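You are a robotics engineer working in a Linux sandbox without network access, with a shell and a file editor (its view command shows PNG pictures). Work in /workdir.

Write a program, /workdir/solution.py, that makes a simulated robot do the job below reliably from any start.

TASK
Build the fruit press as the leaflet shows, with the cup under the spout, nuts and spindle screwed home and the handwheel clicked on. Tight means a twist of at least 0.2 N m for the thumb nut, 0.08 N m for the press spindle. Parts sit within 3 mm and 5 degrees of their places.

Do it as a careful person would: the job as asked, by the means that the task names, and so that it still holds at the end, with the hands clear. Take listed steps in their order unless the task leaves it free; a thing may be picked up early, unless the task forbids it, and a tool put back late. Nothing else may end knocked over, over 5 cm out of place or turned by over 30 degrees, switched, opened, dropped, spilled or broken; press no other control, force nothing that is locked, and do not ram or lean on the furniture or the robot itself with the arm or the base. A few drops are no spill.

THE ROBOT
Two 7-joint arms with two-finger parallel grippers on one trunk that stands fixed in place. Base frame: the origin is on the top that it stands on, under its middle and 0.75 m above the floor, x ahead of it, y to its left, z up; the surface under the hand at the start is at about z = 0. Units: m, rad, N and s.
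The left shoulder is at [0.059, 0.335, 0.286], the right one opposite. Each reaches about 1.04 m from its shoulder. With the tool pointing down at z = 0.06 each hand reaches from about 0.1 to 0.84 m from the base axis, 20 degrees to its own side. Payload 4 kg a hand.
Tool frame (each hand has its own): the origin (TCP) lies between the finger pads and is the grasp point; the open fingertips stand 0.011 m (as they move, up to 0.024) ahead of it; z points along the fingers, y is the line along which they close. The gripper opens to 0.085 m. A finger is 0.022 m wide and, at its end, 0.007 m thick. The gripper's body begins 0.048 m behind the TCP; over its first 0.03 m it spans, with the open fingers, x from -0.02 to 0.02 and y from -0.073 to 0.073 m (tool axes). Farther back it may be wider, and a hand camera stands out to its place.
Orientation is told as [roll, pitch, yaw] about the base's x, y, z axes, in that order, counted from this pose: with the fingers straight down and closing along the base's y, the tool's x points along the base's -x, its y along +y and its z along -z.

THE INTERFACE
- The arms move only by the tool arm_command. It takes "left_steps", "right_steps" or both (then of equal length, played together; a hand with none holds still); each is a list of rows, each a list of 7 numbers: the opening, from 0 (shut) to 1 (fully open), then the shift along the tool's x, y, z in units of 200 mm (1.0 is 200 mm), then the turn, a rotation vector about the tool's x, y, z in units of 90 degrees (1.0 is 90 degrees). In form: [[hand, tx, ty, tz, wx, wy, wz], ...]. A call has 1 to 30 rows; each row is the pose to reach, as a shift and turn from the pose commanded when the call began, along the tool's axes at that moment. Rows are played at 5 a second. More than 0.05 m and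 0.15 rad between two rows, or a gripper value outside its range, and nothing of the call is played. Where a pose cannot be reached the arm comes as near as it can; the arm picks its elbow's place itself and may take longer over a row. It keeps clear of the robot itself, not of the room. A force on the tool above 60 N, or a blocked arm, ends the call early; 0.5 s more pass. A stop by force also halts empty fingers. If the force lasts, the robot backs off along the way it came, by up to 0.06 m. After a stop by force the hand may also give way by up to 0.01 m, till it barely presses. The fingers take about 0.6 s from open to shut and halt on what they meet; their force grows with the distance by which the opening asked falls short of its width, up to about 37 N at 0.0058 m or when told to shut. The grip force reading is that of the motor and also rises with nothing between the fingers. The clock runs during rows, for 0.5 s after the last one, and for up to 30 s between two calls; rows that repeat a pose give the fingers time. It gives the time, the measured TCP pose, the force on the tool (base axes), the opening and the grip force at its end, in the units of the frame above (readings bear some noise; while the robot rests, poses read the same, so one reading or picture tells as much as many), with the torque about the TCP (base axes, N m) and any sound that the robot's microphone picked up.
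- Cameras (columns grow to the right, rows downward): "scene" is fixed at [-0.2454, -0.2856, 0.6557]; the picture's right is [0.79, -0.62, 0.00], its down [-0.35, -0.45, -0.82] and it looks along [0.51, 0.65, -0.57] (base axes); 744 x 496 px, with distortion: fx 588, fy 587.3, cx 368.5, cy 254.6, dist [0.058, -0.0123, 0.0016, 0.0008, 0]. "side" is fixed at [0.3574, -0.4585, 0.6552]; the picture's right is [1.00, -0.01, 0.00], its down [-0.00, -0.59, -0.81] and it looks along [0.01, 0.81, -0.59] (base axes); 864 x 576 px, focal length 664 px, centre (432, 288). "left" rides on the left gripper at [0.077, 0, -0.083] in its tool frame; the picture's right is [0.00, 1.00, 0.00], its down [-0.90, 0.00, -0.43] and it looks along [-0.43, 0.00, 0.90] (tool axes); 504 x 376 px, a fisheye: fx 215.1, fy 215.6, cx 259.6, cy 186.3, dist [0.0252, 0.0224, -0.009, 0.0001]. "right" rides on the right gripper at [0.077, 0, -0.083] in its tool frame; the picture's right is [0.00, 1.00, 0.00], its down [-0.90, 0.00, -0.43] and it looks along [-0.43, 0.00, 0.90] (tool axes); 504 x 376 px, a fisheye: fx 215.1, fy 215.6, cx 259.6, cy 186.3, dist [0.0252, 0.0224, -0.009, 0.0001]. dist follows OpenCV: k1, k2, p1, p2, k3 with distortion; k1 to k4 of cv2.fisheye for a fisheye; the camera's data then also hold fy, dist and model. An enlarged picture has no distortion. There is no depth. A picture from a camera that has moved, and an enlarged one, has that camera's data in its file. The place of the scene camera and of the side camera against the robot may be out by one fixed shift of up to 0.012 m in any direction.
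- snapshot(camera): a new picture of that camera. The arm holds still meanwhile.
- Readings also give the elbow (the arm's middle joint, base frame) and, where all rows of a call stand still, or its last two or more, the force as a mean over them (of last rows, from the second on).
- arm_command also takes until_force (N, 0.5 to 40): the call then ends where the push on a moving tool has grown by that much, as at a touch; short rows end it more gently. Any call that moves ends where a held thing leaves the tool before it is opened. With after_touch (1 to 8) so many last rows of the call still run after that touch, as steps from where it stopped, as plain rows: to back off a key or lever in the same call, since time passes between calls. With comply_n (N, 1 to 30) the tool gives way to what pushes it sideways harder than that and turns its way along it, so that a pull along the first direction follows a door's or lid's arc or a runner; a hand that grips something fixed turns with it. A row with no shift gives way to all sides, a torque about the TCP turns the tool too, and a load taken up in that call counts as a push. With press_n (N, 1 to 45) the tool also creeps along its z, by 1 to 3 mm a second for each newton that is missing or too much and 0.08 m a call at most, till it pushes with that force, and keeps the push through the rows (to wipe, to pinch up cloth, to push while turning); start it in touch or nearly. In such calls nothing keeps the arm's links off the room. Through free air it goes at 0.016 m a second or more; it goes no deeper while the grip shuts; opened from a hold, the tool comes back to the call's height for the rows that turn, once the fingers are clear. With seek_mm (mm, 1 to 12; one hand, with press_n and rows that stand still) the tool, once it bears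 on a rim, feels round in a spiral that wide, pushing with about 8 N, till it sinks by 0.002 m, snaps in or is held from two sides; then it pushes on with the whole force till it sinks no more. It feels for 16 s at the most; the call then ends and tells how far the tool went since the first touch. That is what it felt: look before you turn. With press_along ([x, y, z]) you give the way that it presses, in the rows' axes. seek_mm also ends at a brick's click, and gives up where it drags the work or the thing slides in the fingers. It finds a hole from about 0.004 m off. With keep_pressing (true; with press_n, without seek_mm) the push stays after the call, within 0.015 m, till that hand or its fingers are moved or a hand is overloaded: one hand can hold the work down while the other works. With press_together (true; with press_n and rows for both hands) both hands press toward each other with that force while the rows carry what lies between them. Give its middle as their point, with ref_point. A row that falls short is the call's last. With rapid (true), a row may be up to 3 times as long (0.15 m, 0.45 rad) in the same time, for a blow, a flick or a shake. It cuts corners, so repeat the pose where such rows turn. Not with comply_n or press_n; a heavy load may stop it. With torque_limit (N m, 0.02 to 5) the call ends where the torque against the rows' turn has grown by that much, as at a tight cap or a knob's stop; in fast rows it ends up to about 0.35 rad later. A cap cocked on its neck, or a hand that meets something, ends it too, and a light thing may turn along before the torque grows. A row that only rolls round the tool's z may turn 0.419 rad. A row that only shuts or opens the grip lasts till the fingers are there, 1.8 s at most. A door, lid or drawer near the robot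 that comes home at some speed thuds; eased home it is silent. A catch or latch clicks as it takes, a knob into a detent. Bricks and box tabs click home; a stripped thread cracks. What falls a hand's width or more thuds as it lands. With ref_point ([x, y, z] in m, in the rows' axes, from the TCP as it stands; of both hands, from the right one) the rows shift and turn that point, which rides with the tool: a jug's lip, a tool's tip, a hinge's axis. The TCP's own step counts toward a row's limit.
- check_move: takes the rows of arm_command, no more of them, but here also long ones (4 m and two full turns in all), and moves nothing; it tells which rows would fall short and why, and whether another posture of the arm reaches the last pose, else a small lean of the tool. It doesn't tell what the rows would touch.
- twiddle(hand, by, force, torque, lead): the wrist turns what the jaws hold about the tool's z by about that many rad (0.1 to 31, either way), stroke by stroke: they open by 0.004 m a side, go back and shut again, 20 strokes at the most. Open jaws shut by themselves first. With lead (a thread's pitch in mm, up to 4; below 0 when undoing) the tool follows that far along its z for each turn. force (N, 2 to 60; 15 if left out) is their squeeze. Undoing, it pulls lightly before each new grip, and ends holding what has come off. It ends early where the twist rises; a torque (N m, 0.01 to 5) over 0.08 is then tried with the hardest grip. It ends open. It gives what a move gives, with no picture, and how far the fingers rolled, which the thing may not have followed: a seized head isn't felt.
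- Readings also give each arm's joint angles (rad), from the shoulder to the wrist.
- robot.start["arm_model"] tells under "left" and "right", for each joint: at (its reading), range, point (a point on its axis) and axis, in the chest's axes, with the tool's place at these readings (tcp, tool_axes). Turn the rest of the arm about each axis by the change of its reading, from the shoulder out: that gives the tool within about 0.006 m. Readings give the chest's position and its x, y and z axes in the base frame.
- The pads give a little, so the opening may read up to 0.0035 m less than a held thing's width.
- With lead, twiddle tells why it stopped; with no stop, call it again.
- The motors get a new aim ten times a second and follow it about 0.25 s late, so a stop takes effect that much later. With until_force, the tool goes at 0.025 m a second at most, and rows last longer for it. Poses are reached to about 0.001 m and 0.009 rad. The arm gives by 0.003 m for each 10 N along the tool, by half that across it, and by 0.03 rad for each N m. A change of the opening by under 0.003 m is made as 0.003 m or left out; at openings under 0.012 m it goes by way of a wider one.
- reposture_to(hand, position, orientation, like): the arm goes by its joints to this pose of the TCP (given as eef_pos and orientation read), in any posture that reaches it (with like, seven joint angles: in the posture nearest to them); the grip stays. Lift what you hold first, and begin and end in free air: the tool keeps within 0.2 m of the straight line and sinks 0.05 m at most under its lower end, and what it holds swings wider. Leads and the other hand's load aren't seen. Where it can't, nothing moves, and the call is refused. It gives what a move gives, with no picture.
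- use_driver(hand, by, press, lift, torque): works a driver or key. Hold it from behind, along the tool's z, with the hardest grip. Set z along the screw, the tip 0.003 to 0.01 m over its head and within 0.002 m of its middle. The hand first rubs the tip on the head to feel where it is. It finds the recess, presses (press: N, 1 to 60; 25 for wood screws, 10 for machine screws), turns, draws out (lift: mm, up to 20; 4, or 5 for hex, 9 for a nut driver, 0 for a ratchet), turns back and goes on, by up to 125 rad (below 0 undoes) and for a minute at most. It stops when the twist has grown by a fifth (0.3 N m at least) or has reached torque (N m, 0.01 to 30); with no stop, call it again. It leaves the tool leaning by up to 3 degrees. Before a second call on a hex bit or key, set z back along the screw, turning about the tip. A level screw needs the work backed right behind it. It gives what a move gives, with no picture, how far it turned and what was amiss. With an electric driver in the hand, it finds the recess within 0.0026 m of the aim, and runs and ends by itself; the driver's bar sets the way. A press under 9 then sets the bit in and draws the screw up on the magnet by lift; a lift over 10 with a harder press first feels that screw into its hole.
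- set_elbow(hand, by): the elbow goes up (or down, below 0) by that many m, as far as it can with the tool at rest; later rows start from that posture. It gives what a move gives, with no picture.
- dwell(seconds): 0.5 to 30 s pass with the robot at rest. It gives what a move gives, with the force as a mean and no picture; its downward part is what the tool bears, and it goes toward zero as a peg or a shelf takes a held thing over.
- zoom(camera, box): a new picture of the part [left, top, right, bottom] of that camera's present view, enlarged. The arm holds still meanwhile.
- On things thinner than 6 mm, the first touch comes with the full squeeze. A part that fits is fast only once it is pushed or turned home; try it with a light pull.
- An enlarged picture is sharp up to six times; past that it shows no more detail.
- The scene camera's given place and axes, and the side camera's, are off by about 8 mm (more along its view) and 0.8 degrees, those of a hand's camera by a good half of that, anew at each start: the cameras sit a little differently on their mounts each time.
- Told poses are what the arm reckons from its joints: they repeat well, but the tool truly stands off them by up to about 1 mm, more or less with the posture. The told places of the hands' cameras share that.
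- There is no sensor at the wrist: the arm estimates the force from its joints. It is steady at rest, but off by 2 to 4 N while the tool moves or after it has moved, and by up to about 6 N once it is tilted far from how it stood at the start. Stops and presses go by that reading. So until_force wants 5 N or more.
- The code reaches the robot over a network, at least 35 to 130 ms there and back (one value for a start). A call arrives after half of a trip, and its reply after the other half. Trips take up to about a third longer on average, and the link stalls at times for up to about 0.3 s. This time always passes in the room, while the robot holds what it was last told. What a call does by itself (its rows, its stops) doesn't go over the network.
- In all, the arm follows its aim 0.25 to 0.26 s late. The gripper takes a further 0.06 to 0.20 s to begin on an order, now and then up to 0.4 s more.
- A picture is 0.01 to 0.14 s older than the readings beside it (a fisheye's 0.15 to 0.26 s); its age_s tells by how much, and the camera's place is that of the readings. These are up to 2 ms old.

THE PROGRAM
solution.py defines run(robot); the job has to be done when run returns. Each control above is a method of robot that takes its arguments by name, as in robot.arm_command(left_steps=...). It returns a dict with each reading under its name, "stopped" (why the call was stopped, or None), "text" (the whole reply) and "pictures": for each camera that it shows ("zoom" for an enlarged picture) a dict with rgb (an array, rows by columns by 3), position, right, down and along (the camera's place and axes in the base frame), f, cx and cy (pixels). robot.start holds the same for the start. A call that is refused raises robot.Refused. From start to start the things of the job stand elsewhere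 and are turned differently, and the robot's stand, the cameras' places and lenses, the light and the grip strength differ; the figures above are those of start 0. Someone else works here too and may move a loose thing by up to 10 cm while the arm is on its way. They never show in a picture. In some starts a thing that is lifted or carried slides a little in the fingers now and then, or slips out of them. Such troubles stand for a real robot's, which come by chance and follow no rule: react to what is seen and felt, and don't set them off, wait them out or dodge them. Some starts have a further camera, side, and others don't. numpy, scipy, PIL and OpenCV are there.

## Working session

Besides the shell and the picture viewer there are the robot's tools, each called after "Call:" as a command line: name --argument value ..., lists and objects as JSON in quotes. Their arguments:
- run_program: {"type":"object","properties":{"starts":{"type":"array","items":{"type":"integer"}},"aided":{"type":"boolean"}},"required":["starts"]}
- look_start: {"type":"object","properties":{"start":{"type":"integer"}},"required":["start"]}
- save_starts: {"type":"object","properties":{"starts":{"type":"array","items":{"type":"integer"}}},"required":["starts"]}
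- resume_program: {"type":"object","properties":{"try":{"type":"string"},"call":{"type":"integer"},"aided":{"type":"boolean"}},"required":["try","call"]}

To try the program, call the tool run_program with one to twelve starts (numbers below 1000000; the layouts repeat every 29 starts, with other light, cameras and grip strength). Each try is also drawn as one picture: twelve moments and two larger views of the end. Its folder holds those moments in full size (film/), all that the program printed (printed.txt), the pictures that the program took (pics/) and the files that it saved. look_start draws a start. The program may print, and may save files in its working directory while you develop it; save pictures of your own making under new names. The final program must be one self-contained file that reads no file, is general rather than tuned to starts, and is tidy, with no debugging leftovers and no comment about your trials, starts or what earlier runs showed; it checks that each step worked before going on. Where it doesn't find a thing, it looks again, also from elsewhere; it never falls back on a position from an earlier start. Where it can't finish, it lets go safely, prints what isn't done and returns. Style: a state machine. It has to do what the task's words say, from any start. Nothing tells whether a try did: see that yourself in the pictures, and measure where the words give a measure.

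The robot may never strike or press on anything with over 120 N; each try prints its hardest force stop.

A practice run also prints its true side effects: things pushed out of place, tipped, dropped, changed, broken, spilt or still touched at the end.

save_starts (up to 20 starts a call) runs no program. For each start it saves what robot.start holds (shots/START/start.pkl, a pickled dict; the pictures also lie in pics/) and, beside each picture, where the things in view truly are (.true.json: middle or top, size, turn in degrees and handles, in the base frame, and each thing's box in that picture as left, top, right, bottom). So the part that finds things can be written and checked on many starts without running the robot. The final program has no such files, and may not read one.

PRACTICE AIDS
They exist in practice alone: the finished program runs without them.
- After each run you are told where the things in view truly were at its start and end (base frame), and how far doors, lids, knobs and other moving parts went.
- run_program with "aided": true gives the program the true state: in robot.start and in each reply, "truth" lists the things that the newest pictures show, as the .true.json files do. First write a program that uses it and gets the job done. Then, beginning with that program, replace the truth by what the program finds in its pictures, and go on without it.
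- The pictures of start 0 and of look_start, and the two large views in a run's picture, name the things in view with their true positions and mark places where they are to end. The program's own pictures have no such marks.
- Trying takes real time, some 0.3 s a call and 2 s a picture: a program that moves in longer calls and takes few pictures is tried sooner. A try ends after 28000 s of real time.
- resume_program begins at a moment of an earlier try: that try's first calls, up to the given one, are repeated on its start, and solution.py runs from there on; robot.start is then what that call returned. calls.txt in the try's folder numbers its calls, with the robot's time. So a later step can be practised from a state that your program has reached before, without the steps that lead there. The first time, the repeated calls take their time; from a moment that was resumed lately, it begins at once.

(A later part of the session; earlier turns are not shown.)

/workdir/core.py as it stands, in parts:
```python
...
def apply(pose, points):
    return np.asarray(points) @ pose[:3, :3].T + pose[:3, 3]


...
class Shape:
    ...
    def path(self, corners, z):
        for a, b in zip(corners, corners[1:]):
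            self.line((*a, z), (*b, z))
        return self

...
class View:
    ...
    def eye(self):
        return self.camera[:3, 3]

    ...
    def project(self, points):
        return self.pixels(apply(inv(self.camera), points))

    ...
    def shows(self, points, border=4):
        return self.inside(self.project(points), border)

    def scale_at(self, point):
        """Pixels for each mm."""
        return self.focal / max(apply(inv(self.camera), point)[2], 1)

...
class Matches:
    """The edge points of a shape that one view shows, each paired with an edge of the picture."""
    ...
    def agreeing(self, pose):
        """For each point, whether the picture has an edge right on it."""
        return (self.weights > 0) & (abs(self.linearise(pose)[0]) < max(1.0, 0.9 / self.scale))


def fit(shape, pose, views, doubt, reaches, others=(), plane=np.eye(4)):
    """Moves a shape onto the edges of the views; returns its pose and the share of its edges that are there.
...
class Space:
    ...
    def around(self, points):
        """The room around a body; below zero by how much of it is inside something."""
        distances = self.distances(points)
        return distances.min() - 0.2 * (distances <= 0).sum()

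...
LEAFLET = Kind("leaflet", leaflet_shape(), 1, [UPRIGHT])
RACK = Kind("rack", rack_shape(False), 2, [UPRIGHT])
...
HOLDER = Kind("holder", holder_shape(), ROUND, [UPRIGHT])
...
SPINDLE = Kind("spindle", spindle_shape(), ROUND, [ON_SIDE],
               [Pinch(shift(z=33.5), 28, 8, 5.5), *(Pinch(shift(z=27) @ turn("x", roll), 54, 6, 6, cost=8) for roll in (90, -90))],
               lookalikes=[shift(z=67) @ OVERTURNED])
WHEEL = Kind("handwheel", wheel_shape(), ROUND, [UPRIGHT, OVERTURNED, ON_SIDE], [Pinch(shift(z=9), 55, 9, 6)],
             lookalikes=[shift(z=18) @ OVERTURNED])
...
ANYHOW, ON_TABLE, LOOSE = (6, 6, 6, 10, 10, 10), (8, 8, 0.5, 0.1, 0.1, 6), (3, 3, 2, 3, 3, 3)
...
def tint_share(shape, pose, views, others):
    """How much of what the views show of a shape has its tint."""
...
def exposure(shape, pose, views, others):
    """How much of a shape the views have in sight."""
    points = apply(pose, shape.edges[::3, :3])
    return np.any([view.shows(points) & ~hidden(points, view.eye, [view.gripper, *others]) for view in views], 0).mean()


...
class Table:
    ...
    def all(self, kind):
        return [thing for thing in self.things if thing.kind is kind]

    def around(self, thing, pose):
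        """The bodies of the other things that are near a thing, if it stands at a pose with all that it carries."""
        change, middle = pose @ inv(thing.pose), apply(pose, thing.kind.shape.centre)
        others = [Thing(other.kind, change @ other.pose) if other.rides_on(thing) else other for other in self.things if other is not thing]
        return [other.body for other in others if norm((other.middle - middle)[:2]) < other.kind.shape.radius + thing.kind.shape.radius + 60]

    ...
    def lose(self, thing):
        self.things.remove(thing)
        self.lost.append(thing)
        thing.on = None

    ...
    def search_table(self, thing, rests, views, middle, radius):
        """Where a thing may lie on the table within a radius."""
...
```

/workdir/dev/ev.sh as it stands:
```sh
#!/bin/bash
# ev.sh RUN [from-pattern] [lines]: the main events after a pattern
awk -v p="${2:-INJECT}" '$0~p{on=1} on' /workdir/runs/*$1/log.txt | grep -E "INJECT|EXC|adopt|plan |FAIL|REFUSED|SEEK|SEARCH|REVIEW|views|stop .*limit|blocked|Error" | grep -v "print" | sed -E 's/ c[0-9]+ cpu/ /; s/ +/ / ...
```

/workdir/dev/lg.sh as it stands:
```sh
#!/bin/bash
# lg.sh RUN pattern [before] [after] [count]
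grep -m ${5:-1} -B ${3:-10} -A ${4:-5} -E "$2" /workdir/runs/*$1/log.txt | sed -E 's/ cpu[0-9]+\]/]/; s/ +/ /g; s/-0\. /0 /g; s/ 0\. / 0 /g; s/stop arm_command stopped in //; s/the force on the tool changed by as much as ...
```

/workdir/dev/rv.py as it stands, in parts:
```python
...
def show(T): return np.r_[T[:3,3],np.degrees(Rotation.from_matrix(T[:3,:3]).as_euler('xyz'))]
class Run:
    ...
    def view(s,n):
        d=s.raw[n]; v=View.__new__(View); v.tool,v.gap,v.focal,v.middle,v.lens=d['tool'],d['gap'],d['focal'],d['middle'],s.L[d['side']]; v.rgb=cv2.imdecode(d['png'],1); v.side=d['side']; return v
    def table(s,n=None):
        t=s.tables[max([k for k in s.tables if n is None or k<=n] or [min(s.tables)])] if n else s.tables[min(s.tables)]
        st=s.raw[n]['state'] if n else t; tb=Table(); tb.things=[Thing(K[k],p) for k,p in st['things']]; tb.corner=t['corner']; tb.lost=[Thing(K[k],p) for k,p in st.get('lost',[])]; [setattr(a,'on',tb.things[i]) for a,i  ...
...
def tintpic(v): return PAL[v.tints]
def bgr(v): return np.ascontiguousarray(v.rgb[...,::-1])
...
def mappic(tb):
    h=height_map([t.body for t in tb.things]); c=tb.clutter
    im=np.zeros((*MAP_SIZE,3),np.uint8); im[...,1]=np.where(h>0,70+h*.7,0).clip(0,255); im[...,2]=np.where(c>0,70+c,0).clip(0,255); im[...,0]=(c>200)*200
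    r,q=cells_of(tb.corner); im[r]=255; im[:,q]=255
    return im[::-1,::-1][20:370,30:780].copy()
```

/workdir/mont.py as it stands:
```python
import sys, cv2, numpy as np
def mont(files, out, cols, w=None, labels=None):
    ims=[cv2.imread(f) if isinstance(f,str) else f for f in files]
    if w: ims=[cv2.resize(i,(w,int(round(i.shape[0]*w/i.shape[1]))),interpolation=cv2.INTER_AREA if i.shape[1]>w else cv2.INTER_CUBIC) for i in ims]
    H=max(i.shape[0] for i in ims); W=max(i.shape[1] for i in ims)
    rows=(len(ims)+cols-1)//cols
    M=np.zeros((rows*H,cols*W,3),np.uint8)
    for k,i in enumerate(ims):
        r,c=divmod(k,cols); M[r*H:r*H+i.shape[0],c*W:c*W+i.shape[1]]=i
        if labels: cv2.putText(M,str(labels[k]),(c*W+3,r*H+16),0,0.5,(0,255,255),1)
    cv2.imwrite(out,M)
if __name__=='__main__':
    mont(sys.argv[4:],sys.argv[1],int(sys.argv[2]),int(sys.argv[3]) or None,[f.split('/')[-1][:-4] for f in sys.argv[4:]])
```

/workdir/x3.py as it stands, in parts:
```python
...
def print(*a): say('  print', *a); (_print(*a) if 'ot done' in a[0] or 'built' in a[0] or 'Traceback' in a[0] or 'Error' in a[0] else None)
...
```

```bash
cd /workdir; python3 - <<'E'
import sys; sys.path.insert(0,'/workdir/dev')
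from rv import *
R=Run('031_start0'); n=max(k for k in R.raw if R.raw[k]['state']['t']<1880); tb=R.table(n)
im=mappic(tb); print(n,[(t.kind.name,show(t.pose).round().tolist()) for t in tb.things if t.kind in (SPINDLE,WHEEL,LEAFLET,HOLDER,RACK)],tb.corner)
cv2.imwrite('tmp/a.png',im); mont([bgr(R.view(k)) for k in (n-2,n-1,n)],'tmp/b.png',3,380,['','',''])
a=cv2.imread('tmp/a.png'); b=cv2.imread('tmp/b.png'); a=np.pad(a,((0,0),(0,b.shape[1]-a.shape[1]),(0,0))); cv2.imwrite('tmp/m.png',np.r_[a,b])
E
```

```text
245 [('leaflet', [528.0, 318.0, 0.0, 0.0, 0.0, 0.0]), ('leaflet', [535.0, -380.0, 0.0, 0.0, 0.0, 0.0]), ('rack', [295.0, 88.0, 0.0, 0.0, -0.0, 102.0]), ('holder', [425.0, 36.0, 0.0, -0.0, 0.0, 0.0]), ('handwheel', [598.0, 14.0, -0.0, 0.0, 0.0, 0.0]), ('spindle', [321.0, -74.0, 14.0, 180.0, 90.0, 0.0])] [745.  812.5]
```

View /workdir/tmp/m.png

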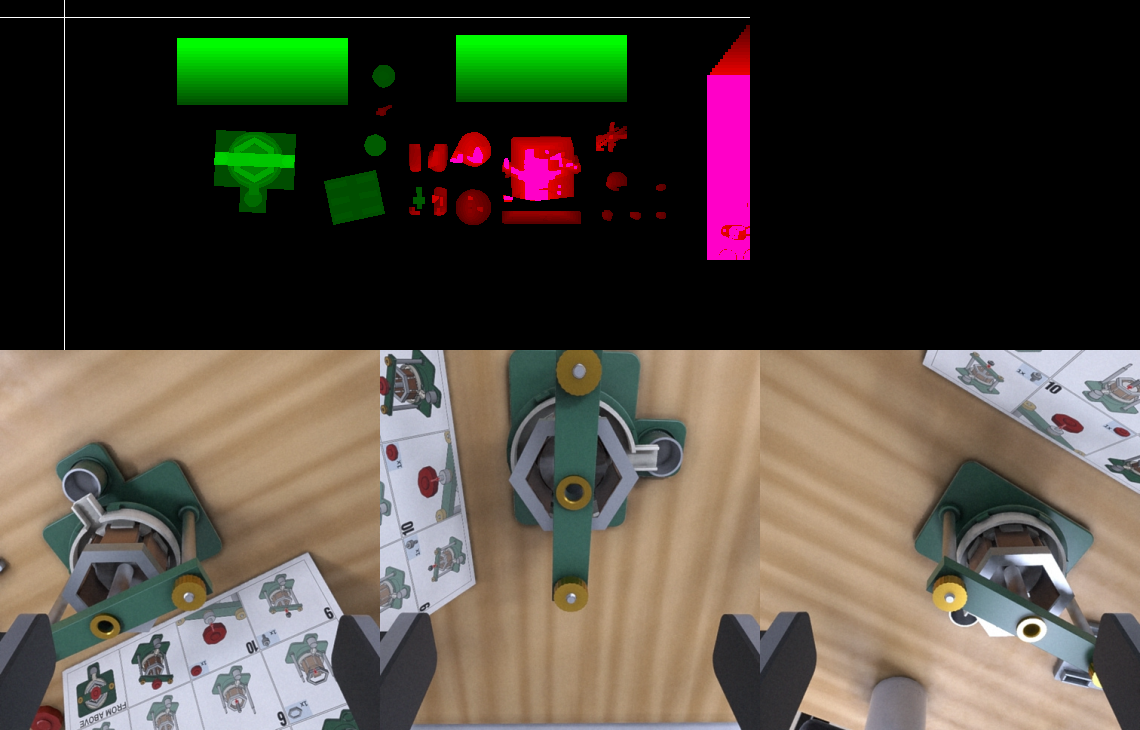

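```bash
cd /workdir; grep -E "adopt|lens" runs/031_start0/log.txt | head -13 | sed -E 's/ +/ /g' | cut -c1-150 | tail -3; cat > dev/scanv.py <<'E'
import sys; sys.path.insert(0,'/workdir/dev')
from rv import *
def scans(R):
    out=[]
    for n in sorted(R.raw):
        if R.raw[n]['state']['things'] and any(k=='stand' for k,_ in R.raw[n]['state']['things']): break
        out.append(n)
    out=out[1:]
    return [[R.view(n) for n in out[i:i+6]] for i in range(0,len(out),6)]
def crops(views,p,r=60,size=250):
    ims=[]
    for v in views:
        if v.shows(np.array([p]),20)[0]:
            u=v.project(np.array(p)); s=v.scale_at(np.array(p))*r; k=size/(2*s)
            M=np.array([[k,0,size/2-k*u[0]],[0,k,size/2-k*u[1]]]); ims.append(cv2.warpAffine(bgr(v),M,(size,size),flags=cv2.INTER_CUBIC))
    return ims
E
python3 - <<'E'
import sys; sys.path.insert(0,'/workdir/dev')
from scanv import *
R=Run('031_start0'); S=scans(R); V=sum(S,[])
ims=crops(V,(514,14,14.))[:5]+crops(V,(348,-74,14.))[:5]
mont(ims,'tmp/m.png',5,250,['']*len(ims))
tb=R.table(); sp=tb.all(SPINDLE)[0]; tb.lose(sp)
for views in S:
    m=sorted(tb.search_table(sp,SPINDLE.rests,views,(340,views[0].eye[1]),420),key=lambda m:-m[0])
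    print(views[0].eye.round(),[('%.2f'%a,apply(p,SPINDLE.shape.centre)[:2].round().tolist()) for a,p in m[:4]])
E
```

```text
[137 c91 cpu73] adopt True nut 1.00 [204.8 414.2 -0. 0. 0. -0. ] next ['1.00', '0.98']
[137 c91 cpu73] adopt True nut 1.00 [448. 709.8 -0. -0. -0. -0. ] next ['0.54', '0.42']
[137 c91 cpu78] adopt True spindle 0.73 [321.5 -74. 14. 179.7 90. 0.2] next ['0.71', '0.69']
[438. 102. 534.] [('0.64', [514.0, 16.0]), ('0.54', [287.0, -120.0]), ('0.48', [280.0, -66.0]), ('0.46', [391.0, -123.0])]
[253. 293. 580.] [('0.75', [294.0, -74.0]), ('0.67', [293.0, -64.0]), ('0.62', [514.0, 16.0]), ('0.58', [397.0, -75.0])]
[437. 502. 534.] [('0.69', [427.0, 458.0]), ('0.59', [438.0, 455.0]), ('0.56', [344.0, 148.0]), ('0.32', [427.0, 458.0])]
[253. 702. 580.] [('0.49', [373.0, 507.0]), ('0.46', [374.0, 542.0]), ('0.36', [169.0, 572.0]), ('0.34', [464.0, 576.0])]
[251. -80. 582.] [('0.70', [513.0, 14.0]), ('0.55', [-46.0, 12.0]), ('0.55', [511.0, 12.0]), ('0.47', [338.0, -452.0])]
[ 436. -300.  537.] [('0.68', [445.0, -557.0]), ('0.60', [276.0, -50.0]), ('0.57', [443.0, -576.0]), ('0.54', [351.0, -302.0])]
[ 252. -519.  583.] [('0.46', [290.0, -132.0]), ('0.46', [266.0, -202.0]), ('0.43', [465.0, -563.0]), ('0.37', [287.0, -117.0])]
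```

View /workdir/tmp/m.png

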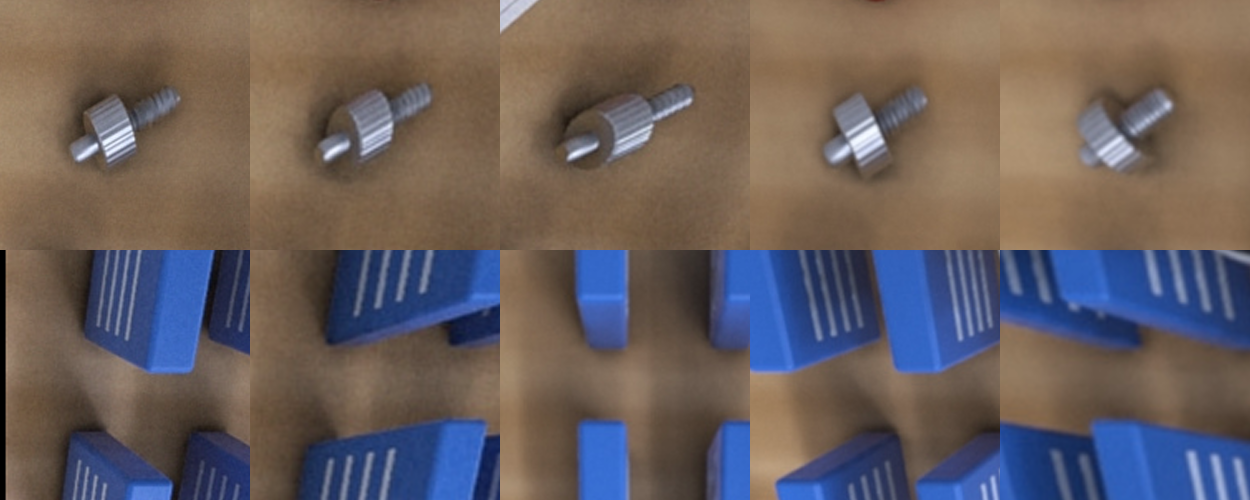

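```bash
cd /workdir; python3 - <<'E'
import sys; sys.path.insert(0,'/workdir/dev')
from scanv import *
R=Run('031_start0'); S=scans(R); V=sum(S,[])
tb=R.table(); sp=tb.all(SPINDLE)[0]; fake=sp.pose; tb.lose(sp)
m=sorted(tb.search_table(sp,SPINDLE.rests,S[4],(514,14),40),key=lambda m:-m[0]); real=m[0][1]
ims=[]
for pose in (real,fake):
    for views in S:
        vs=[v for v in views if v.shows(apply(pose,SPINDLE.shape.inner)).sum()>10]
        if not vs: continue
        oth=tb.around(sp,pose)
        p,share=fit(SPINDLE.shape,pose,vs,LOOSE,(5,3,2),oth); print('%.2f'%share,'tint %.2f'%tint_share(SPINDLE.shape,p,vs,oth),'exp %.2f'%exposure(SPINDLE.shape,p,vs,oth),show(p),apply(p,SPINDLE.shape.centre))
        if pose is real:
            v=vs[0]; c=apply(p,SPINDLE.shape.centre); u=v.project(c); k=250/(2*v.scale_at(c)*40); M=np.array([[k,0,125-k*u[0]],[0,k,125-k*u[1]]])
            im=cv2.warpAffine(bgr(v),M,(250,250),flags=cv2.INTER_CUBIC); mm=Matches(v,SPINDLE.shape,p,1.6,[v.gripper])
            for q,ok in zip(v.project(apply(p,mm.points)),mm.agreeing(p)): cv2.circle(im,tuple(int(a) for a in M@np.r_[q,1]),1,(0,255,0) if ok else (255,0,255),-1)
            ims+= [im,cv2.warpAffine(tintpic(v),M,(250,250),flags=cv2.INTER_NEAREST)]
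    print()
mont(ims,'tmp/m.png',6,250,['']*len(ims))
E
```

```text
0.66 tint 0.97 exp 1.00 [ 527.01   -8.79   15.24 -178.34   86.69  -59.98] [514.1   15.15  13.67]
0.60 tint 0.80 exp 1.00 [ 526.57   -8.26   13.38 -156.99   89.96  -39.38] [513.93  15.88  13.36]
0.74 tint 0.61 exp 1.00 [ 525.93   -9.32   13.77 -179.77   88.59  -63.49] [513.87  15.1   13.1 ]
0.67 tint 0.96 exp 1.00 [524.8  -10.04  14.56 178.88  88.77 -64.47] [512.59  14.32  13.98]
0.60 tint 0.88 exp 1.00 [525.19 -10.63  13.39  -1.67  89.33 115.83] [512.61  13.54  13.71]
0.78 tint 0.82 exp 1.00 [526.18 -10.81  13.32  -2.71  89.51 116.07] [513.06  13.07  13.55]

0.44 tint 0.83 exp 1.00 [ 320.56  -72.99   14.18 -179.78   88.86    0.56] [293.32 -73.16  13.64]
0.73 tint 0.47 exp 1.00 [321.61 -73.44  14.83 179.49  87.75   1.39] [294.4  -74.35  13.76]
0.16 tint 0.11 exp 1.00 [ 321.36  -69.99   13.93   -0.41   89.93 -179.37] [294.11 -70.48  13.96]
0.50 tint 0.90 exp 1.00 [ 321.26  -74.28   13.56    0.09   89.86 -179.14] [294.02 -74.64  13.62]
0.34 tint 0.00 exp 1.00 [326.93 -77.33  13.82 179.99  89.05  -0.66] [299.69 -77.02  13.38]
```

View /workdir/tmp/m.png

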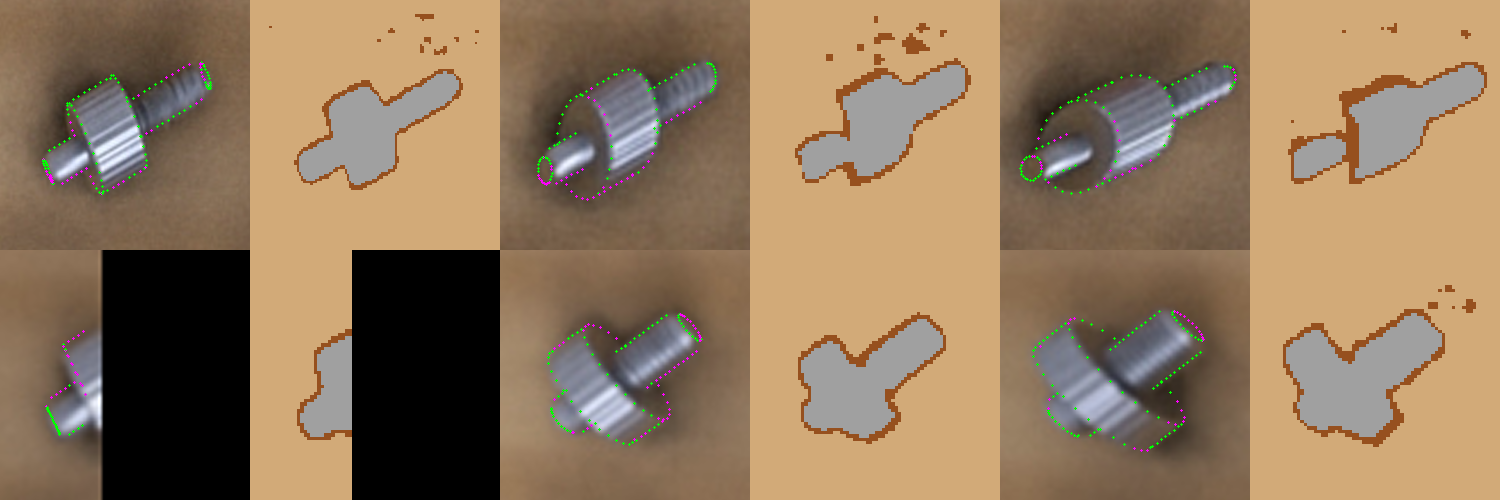

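```bash
cd /workdir; for s in 9 2; do echo "== $s"; bash dev/ev.sh 031_start$s INJECT 46 135 | grep -v "views\|Slipped"; done
```

```text
== 9
[707 103] INJECT hoop 0.22 [168 171 103 0 -0 -66]
[712 103] REVIEW hoop right [167 171 25 ]
[740 107] adopt True hoop 0.87 [182 162 -1 0 0 55] next ['0.34', '0.26']
[740 110] plan hoop hoop right cost 8 w 12 lean 0 0 [182 162 -1 0 0 115] [ 382 -39 121 0 0 -169]
[808 115] plan plunger plunger left cost 0 w 18 lean 0 0 [ 380 -210 0 0 0 121] [382 -39 76 0 0 130]
[862 118] REVIEW plunger left [353 -44 90 ]
[889 125] plan yoke yoke left cost 0 w 30 lean 0 0 [178 -19 -0 0 0 96] [382 -39 166 0 0 100]
[928 127] INJECT yoke 0.58 [296 -49 191 -0 0 98]
[934 127] REVIEW yoke left [296 -49 90 ]
[965 235] adopt True yoke 0.81 [ 219 -28 18 -179 -0 -82] next ['0.71', '0.71']
[965 237] EXC Setback no hand can take the yoke to its place
[965 237] REVIEW yoke right [219 -28 25 ]
[1024 243] EXC Setback no hand can take the yoke to its place
[1024 243] REVIEW yoke right [219 -28 25 ]
[1058 250] v152 many stave FAIL 0.49 -> [350 -66 64 -3 -0 -48]
[1058 253] EXC Setback no hand can take the yoke to its place
[1058 253] REVIEW yoke right [219 -28 25 ]
[1095 259] EXC Setback no hand can take the yoke to its place
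[1095 259] REVIEW yoke right [219 -28 25 ]
[1128 263] v158 many stave FAIL 0.38 -> [354 -67 64 -0 -0 -48]
[1128 264] v158 many stave FAIL 0.54 -> [ 344 -26 68 3 0 -108]
[1128 352] adopt False stave 0.31 [348 -30 134 7 -7 70] next ['0.19', '0.10']
[1128 352] SEARCH yoke right 
[1196 364] adopt True stave 0.60 [ 69 -269 0 0 0 125] next ['0.58', '0.58']
[1196 366] plan stave_5 plunger left cost 0 w 18 lean 0 0 RELAY [381 -40 76 0 0 131 ] [366 169 0 0 0 150 ]
[1255 370] plan stave_5 hoop right cost 1 w 12 lean 0 0 RELAY [ 381 -40 121 0 0 -169 ] [231 184 0 0 0 -60 ]
[1308 395] plan stave_5 stave left cost 21 w 8 lean 36 36 RELAY [ 389 -78 64 0 0 -169] [ 404 -213 0 0 0 180 ]
[1381 399] plan stave_1 stave left cost 21 w 8 lean 36 36 [ 404 -213 0 0 0 -180 ] [ 389 -78 64 0 0 -169]
[1431 427] plan stave_5 stave left cost 22 w 8 lean 36 36 RELAY [ 389 -78 64 0 0 -169] [ 404 -213 0 0 0 180 ]
[1494 430] plan stave_1 stave left cost 22 w 8 lean 36 36 [ 404 -214 0 0 0 -179] [ 389 -78 64 0 0 -169]
[1545 456] plan stave_5 stave left cost 21 w 8 lean 36 36 RELAY [ 389 -78 64 0 0 -169] [ 404 -213 0 0 0 180 ]
[1606 459] plan stave_1 stave left cost 21 w 8 lean 36 36 [ 404 -213 0 0 0 -179] [ 389 -78 64 0 0 -169]
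[1652 484] plan stave_5 stave left cost 21 w 8 lean 36 36 RELAY [389 -77 64 0 0 10] [ 404 -212 0 0 0 180 ]
[1734 487] plan stave_1 stave left cost 21 w 8 lean 36 36 [ 404 -212 0 0 0 180 ] [389 -77 64 0 0 10]
[1798 516] plan stave_5 stave left cost 21 w 8 lean 36 36 RELAY [ 389 -78 64 0 0 -169] [ 404 -213 0 0 0 180 ]
[1879 520] plan stave_1 stave left cost 21 w 8 lean 36 36 [ 403 -213 0 0 0 -179] [ 389 -78 64 0 0 -169]
[1906 522] INJECT stave 0.76 [ 395 -113 246 0 0 -171]
== 2
[572 91] INJECT stave 0.80 [364 -9 188 0 -0 68]
[577 91] REVIEW stave 6 left [364 -10 90 ]
[594 194] adopt True stave 0.79 [ 268 -48 15 89 1 -127] next ['0.78', '0.78']
[594 199] plan stave_6 stave right cost 28 w 36 lean 30 60 RELAY [212 -6 15 90 -1 52] [350 223 0 0 0 120 ]
[686 203] plan stave_6 stave right cost 0 w 8 lean 0 0 [348 222 -0 0 0 -61] [ 371 45 64 0 0 -116]
[751 206] REVIEW stave 6 right [378 25 90 ]
[775 217] plan hoop hoop right cost 10 w 12 lean 0 0 [194 217 0 0 0 -51] [406 27 121 0 0 -56]
[839 221] plan plunger plunger left cost 0 w 18 lean 0 0 [ 450 -150 0 0 0 132] [406 27 76 0 0 123]
[925 225] SEEK
[958 226] SEEK
[960 226] EXC Setback the plunger does not go into its place
[976 228] REVIEW plunger left [406 32 90 ]
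[1004 236] plan plunger plunger right cost 0 w 18 lean 0 0 [ 406 242 -0 0 0 -120 ] [ 407 28 75 0 0 -116]
[1098 240] SEEK
[1126 241] SEEK
[1129 241] REVIEW plunger right [406 26 90 ]
[1157 244] v172 many stave FAIL 0.43 -> [374 5 64 1 2 -57]
[1157 245] v172 many stave FAIL 0.52 -> [404 -10 65 2 -0 3]
[1157 247] plan plunger plunger right cost 1 w 18 lean 1 0 [ 406 27 75 -0 1 -117] [ 404 18 75 0 0 -118 ]
[1192 249] INJECT plunger 0.99 [ 404 19 174 0 0 -118 ]
[1198 249] REVIEW plunger right [404 19 90 ]
[1223 254] v178 many stave FAIL 0.53 -> [439 47 64 0 0 127]
[1223 254] v178 many stave FAIL 0.44 -> [374 2 65 -0 -2 -56]
[1223 254] v178 many stave FAIL 0.40 -> [411 -11 65 1 -1 6]
[1223 255] v178 many stave FAIL 0.38 -> [ 402 67 65 2 0 -177]
[1223 355] adopt True plunger 0.66 [404 23 73 0 0 -87] next ['0.47', '0.44']
[1223 440] adopt False stave 0.32 [406 -15 57 5 5 6 ] next ['0.22', '0.14']
[1223 524] adopt False stave 0.32 [406 -15 57 5 5 6 ] next ['0.22', '0.14']
[1223 524] SEARCH plunger right 
[1290 536] adopt True stave 0.63 [ 81 -287 0 0 0 125] next ['0.59', '0.56']
[1290 541] adopt False stave 0.47 [ -7 -328 18 91 90 134] next ['0.46', '0.44']
[1290 541] SEARCH plunger right 
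[1290 541] REVIEW plunger right [378 25 90 ]
[1330 646] adopt False stave 0.14 [ 366 36 53 6 -13 -109] next ['0.07', '0.06']
[1330 646] REVIEW plunger left [ 286 -170 25 ]
[1384 651] v214 many stave FAIL 0.08 -> [ 82 -288 0 0 1 126 ]
[1384 674] adopt False stave 0.39 [397 -27 91 8 0 -23] next ['0.35', '0.00']
```

```bash
cd /workdir; awk '/plan hoop/{on=1} on' runs/031_start2/log.txt | grep -v "many\|CHOOSE\|print" | sed -E 's/ cpu[0-9]+\]/]/; s/ +/ /g; s/-0\. /0 /g; s/ 0\. / 0 /g; s/stop arm_command stopped in //; s/the force on the tool changed by as much as was asked.*heard/TOUCH/' | cut -c1-150 | head -62 | tail -56
```

```text
[813 c467] v129 held hoop OK 0.99 d [0 -0.2 0.1 0 0.1 -0.1] -> [192.9 215.6 34.5 0 0. -51.1]
[819 c470] SEAT hoop right 
[819 c471] v130 base pan OK 0.91 d [ 0.3 0 0 0 0 -0.1] -> [ 406. 27.4 60. 0 0. -176.3]
[819 c472] v131 held hoop OK 0.99 d [ 0 -0.1 0.1 0.2 0.3 -0.1] -> [406.4 27.6 170.1 0.4 0.4 -56. ]
[827 c478] v132 base pan OK 0.90 d [-0.1 -0.2 0 0 0 0. ] -> [ 406.1 27.6 60. 0 0. -176.3]
[827 c479] v133 held hoop OK 1.00 d [ 0 -0.2 0.1 0.2 0.3 0 ] -> [406.2 27.3 140. -0.1 -0.2 -56.4]
[836 c485] CHECK hoop right 
[839 c488] v134 measure hoop OK 0.99 d [ 0.6 0.7 -0.1 0.2 0 0 ] -> [407.4 27.1 120.8 0.2 0.1 -56.3]
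[839 c488] plan plunger plunger left cost 0.1 w 18 lean 0 0 [ 450.5 -150.3 0 0 0 132.7] [406. 27.6 76. 0 0 123.7]
[839 c488] APPROACH plunger right 
[849 c492] v135 measure plunger OK 0.99 d [0 1.2 -0.1 0 0 0.4] -> [ 449.6 -151.2 -0.2 0 0 133.1]
[849 c492] GRIP plunger left 
[856 c498] v136 measure plunger OK 0.98 d [-0.4 0.3 -0.1 0 0 -0.1] -> [ 449.6 -151.7 -0.3 0 0 133. ]
[868 c506] CARRY plunger left 
[868 c507] v137 held plunger OK 0.97 d [ 0.1 -0.1 -0.5 0 0.2 0 ] -> [ 449.7 -152.1 33.9 0 0.1 133.1]
[875 c510] SEAT plunger left 
[875 c511] v138 base hoop OK 0.95 d [-2.3 0.2 0 0 0 -0.1] -> [ 408.4 27.6 121. 0 0. -176.3]
[875 c512] v139 held plunger OK 0.94 d [ 0.1 0 -0.5 0.1 0.2 0 ] -> [405.2 28.2 174.3 0.1 -0.1 123.8]
[883 c518] v140 base hoop OK 0.99 d [ 0 0.2 0 0 0. 0 ] -> [ 408.3 27.4 121. 0 0. -176.3]
[883 c519] v141 held plunger OK 0.94 d [ 0.1 0 -0.4 0 0.2 0 ] -> [408.1 28.3 143.6 -0.3 -0.2 123.8]
[891 c525] row 7 (left hand): TOUCH None
[893 c527] v142 held plunger OK 0.94 d [ 0.3 0.3 -0.4 0.2 0.1 0 ] -> [407.6 26.3 148.7 0.4 0.2 123.8]
[899 c533] v143 base hoop OK 0.97 d [0 0 0 0 0. -0.] -> [ 408.4 27.4 120.9 0 0. -176.4]
[899 c534] v144 held plunger OK 0.96 d [ 0.3 0.3 -0.4 0.3 0 0. ] -> [408.4 27.5 145. -0.1 0 123.8]
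[908 c540] row 7 (left hand): TOUCH None
[925 c541] SEEK
[926 c543] v145 held plunger OK 0.96 d [ 1.3 1. -0.2 0.9 -0.8 0 ] -> [407.3 30.6 144.9 0.4 -0.7 124.1]
[932 c549] v146 base hoop OK 0.96 d [ 0.5 -0.8 0 0 0. 0.1] -> [ 407.8 28.2 120.9 0 0. -176.2]
[932 c550] v147 held plunger OK 0.97 d [ 1.2 0.9 -0.2 0.8 -0.8 0 ] -> [409.3 27.2 143.9 -0.3 0.2 123.6]
[941 c556] row 7 (left hand): TOUCH None
[958 c557] SEEK
[960 c558] EXC Setback the plunger does not go into its place
[960 c558] RECOVER plunger left 
[961 c559] CARRY plunger left 
[961 c560] v148 held plunger OK 0.95 d [ 2. 1.1 -0.1 1. -1.5 0 ] -> [405.9 33.3 183.8 0.1 -0.7 124.8]
[968 c563] PUT_DOWN plunger left 
[968 c564] v149 held plunger OK 0.99 d [ 2.1 1. -0.1 0.9 -1.5 0 ] -> [406.6 242.3 25. 0.1 0 164.7]
[972 c566] row 7 (left hand): TOUCH None
[972 c566] CHECK plunger left 
[976 c569] v150 measure plunger OK 0.99 d [-0.4 0.3 -0.1 0 0 0 ] -> [406.5 242.1 -0.1 0 0 165. ]
[976 c569] REVIEW plunger left [406.2 32.5 90. ]
[1004 c579] views [151, 152, 153]
[1004 c579] plan plunger plunger right cost 0.1 w 18 lean 0 0 [ 406.5 242.1 -0.1 0 0 -120. ] [ 407.9 28.2 75.9 0 0 -116.2]
[1004 c579] APPROACH plunger left 
[1024 c584] v154 measure plunger OK 1.00 d [ 1. -0.2 0 0 0 0. ] -> [ 405.8 241.3 -0.2 0 0 -120. ]
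[1024 c584] GRIP plunger right 
[1032 c590] v155 measure plunger OK 0.99 d [-0.1 -0.1 -0.1 0 0 0. ] -> [ 405.8 241.4 -0.3 0 0 -120. ]
[1041 c595] CARRY plunger right 
[1041 c596] v156 held plunger OK 0.99 d [ 0.4 0.3 -0.4 0.2 -0.1 0 ] -> [ 405. 241.3 34.4 -0.1 0 -120.1]
[1048 c599] SEAT plunger right 
[1048 c600] v157 base hoop OK 0.95 (0.69 0.95 of 2) d [ 2.8 1.7 0 0 0 -2.1] -> [ 405.2 26.3 120.9 0 0. -178.3]
[1048 c601] v158 held plunger OK 0.81 d [ 0.2 0.2 -0.3 0.2 0 0 ] -> [ 407.7 28.8 174. -0.1 -0.1 -116.3]
[1056 c607] v159 base hoop OK 0.99 d [-0.2 -0.1 0 0 0 0.1] -> [ 405.4 26.4 120.9 0 0. -178.2]
[1056 c608] v160 held plunger OK 0.96 d [ 0.2 0.2 -0.1 0.2 -0.2 0 ] -> [ 405.8 26.1 144. 0 0 -118.3]
[1064 c614] row 7 (right hand): TOUCH None
[1065 c616] v161 held plunger OK 0.95 d [ 3.4 -0.3 0.1 -0.2 -3.1 0 ] -> [ 402.8 23.5 149.9 -0.5 -2.9 -118.3]
```

```bash
cd /workdir; grep -E "many (stave|hoop|pan)" runs/031_start2/log.txt | grep -E "v126|v125|v124|v153" | sed -E 's/ +/ /g; s/-0\. /0 /g; s/ 0\. / 0 /g' | cut -c19-150; bash dev/lg.sh 031_start0 SEEK 4 3 2 | cut -c1-120; grep -c SEEK runs/031_start3/log.txt; python3 - <<'E'
import sys; sys.path.insert(0,'/workdir/dev')
from scanv import *
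R=Run('031_start2')
ims=[crops([R.view(n)],(406,27.5,125.),62,500)[0] for n in (134,151,152,153,124,125)]
mont(ims,'tmp/m.png',3,500,['134','151','152','153','124','125'])
E
```

```text
v126 many pan OK 0.86 d [ 0.4 0.5 -0.9 0 0 0.1] -> [ 405.8 26.8 59. 0 0 -176.1]
v126 many stave OK 0.93 d [ 0.4 -0.9 -1.4 -1.7 -0.6 0.2] -> [439.6 50.1 62.6 -1.7 -0.6 124. ]
v126 many stave OK 0.58 (0.58 0.57 of 2) d [-0.8 1.4 -1. -0.5 0.4 -1.3] -> [374.1 6.9 63. -0.5 0.4 -57.6]
v126 many stave OK 0.92 d [-1.2 -1.2 -1. -0.4 -0.1 0.2] -> [407.7 -13.3 63. -0.4 -0.1 3.9]
v126 many stave OK 0.94 d [ 0.5 -0.9 -1.4 -0.5 0.4 -0.1] -> [ 403.1 67.7 62.6 -0.5 0.4 -176.3]
v126 many stave OK 0.94 d [-0.6 0.1 -1.3 -0.1 0.1 0 ] -> [441.3 9.4 62.7 -0.2 0.1 63.8]
v126 many hoop OK 0.76 (0.76 0.76 of 2) d [-3.5 -1.1 -2.9 0 0.1 0.1] -> [191.2 216.2 -3. 0 0.1 8.6]
v126 many stave OK 0.93 d [ 1.3 -1.5 -0.9 -0.8 -0.3 -0.7] -> [ 368.8 44.3 63. -0.8 -0.3 -116.9]
 v153 many pan OK 0.84 d [-0.8 -0.3 -1.7 0 0.3 0 ] -> [ 406.8 27.9 58.3 0 0.3 -176.3]
 v153 many stave OK 0.79 (0.79 0.82 of 1) d [-0.8 -1.7 1.5 -1. 0.8 -0.2] -> [440.8 49.8 65.4 -1. 0.8 123.6]
 v153 many stave OK 0.65 d [-0.8 1.5 -1.6 -1.1 1.3 -0.6] -> [374. 7.2 62.4 -1.1 1.3 -56.9]
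 v153 many stave OK 0.74 (0.74 0.61 of 1) d [-1.2 -1.8 0 0. 0.9 -1.3] -> [407.5 -13.7 64. 0 0.9 2.4]
 v153 many stave OK 0.82 d [-1.6 -1. 0 0.2 0.8 -0.4] -> [ 405. 68.1 64. 0.2 0.8 -176.6]
 v153 many stave OK 0.88 d [ 0.6 -1. 0.5 0.2 -0.4 -1.1] -> [442.6 10.2 64.5 0.2 -0.4 62.6]
 v153 many hoop OK 0.99 d [ 1.8 1.1 -1.8 0.1 -0.1 -2. ] -> [ 406.1 27. 119.1 0.1 -0.1 -178.2]
 v153 many stave OK 0.66 d [-1. -0.1 0.7 3.7 0.6 -1.3] -> [ 371. 46. 64.7 3.7 0.6 -117.5]
[947 c541] v147 held stave OK 0.92 d [-0.5 -0.1 -0.7 0 -0.9 0.1] -> [ 355. 359.3 115.4 -0.1 -0.3 -121.6]
[954 c547] v148 base pan OK 0.98 d [ 0.1 0 0 0 0 0 ] -> [388.7 337.4 60. 0 0 178.1]
[954 c548] v149 held stave OK 0.90 d [-0.1 0.3 -0.4 0.1 -0.9 -0.2] -> [ 355.7 358.3 85.7 0 0. -121.9]
[963 c554] row 9 (left hand): TOUCH None
[980 c555] SEEK
[982 c557] v150 held stave OK 0.90 d [-0.4 0.1 -0.6 0.1 -0.6 -0.1] -> [ 356.5 360.3 88.3 0 0.1 -119.8]
[988 c563] v151 base pan OK 0.97 d [ 0.1 -1.5 0 0 0 1.2] -> [388.7 338.9 60. 0 0 179.3]
[988 c564] v152 held stave OK 0.93 d [-0.3 -0.4 -0.5 -0.2 -0.8 0.2] -> [ 354.2 358.5 86.3 -0.4 -0.1 -121.8]
[996 c570] row 8 (left hand): TOUCH None
[1013 c571] SEEK
[1013 c571] CHECK stave 6 left 
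[1017 c574] v153 measure stave OK 0.97 d [ 0.3 0.4 0.1 -0.6 1.9 -0.3] -> [ 354.6 360.2 64. -0.1 1.3 -118.8]
[1017 c574] CHOOSE stave 6 left 
2
```

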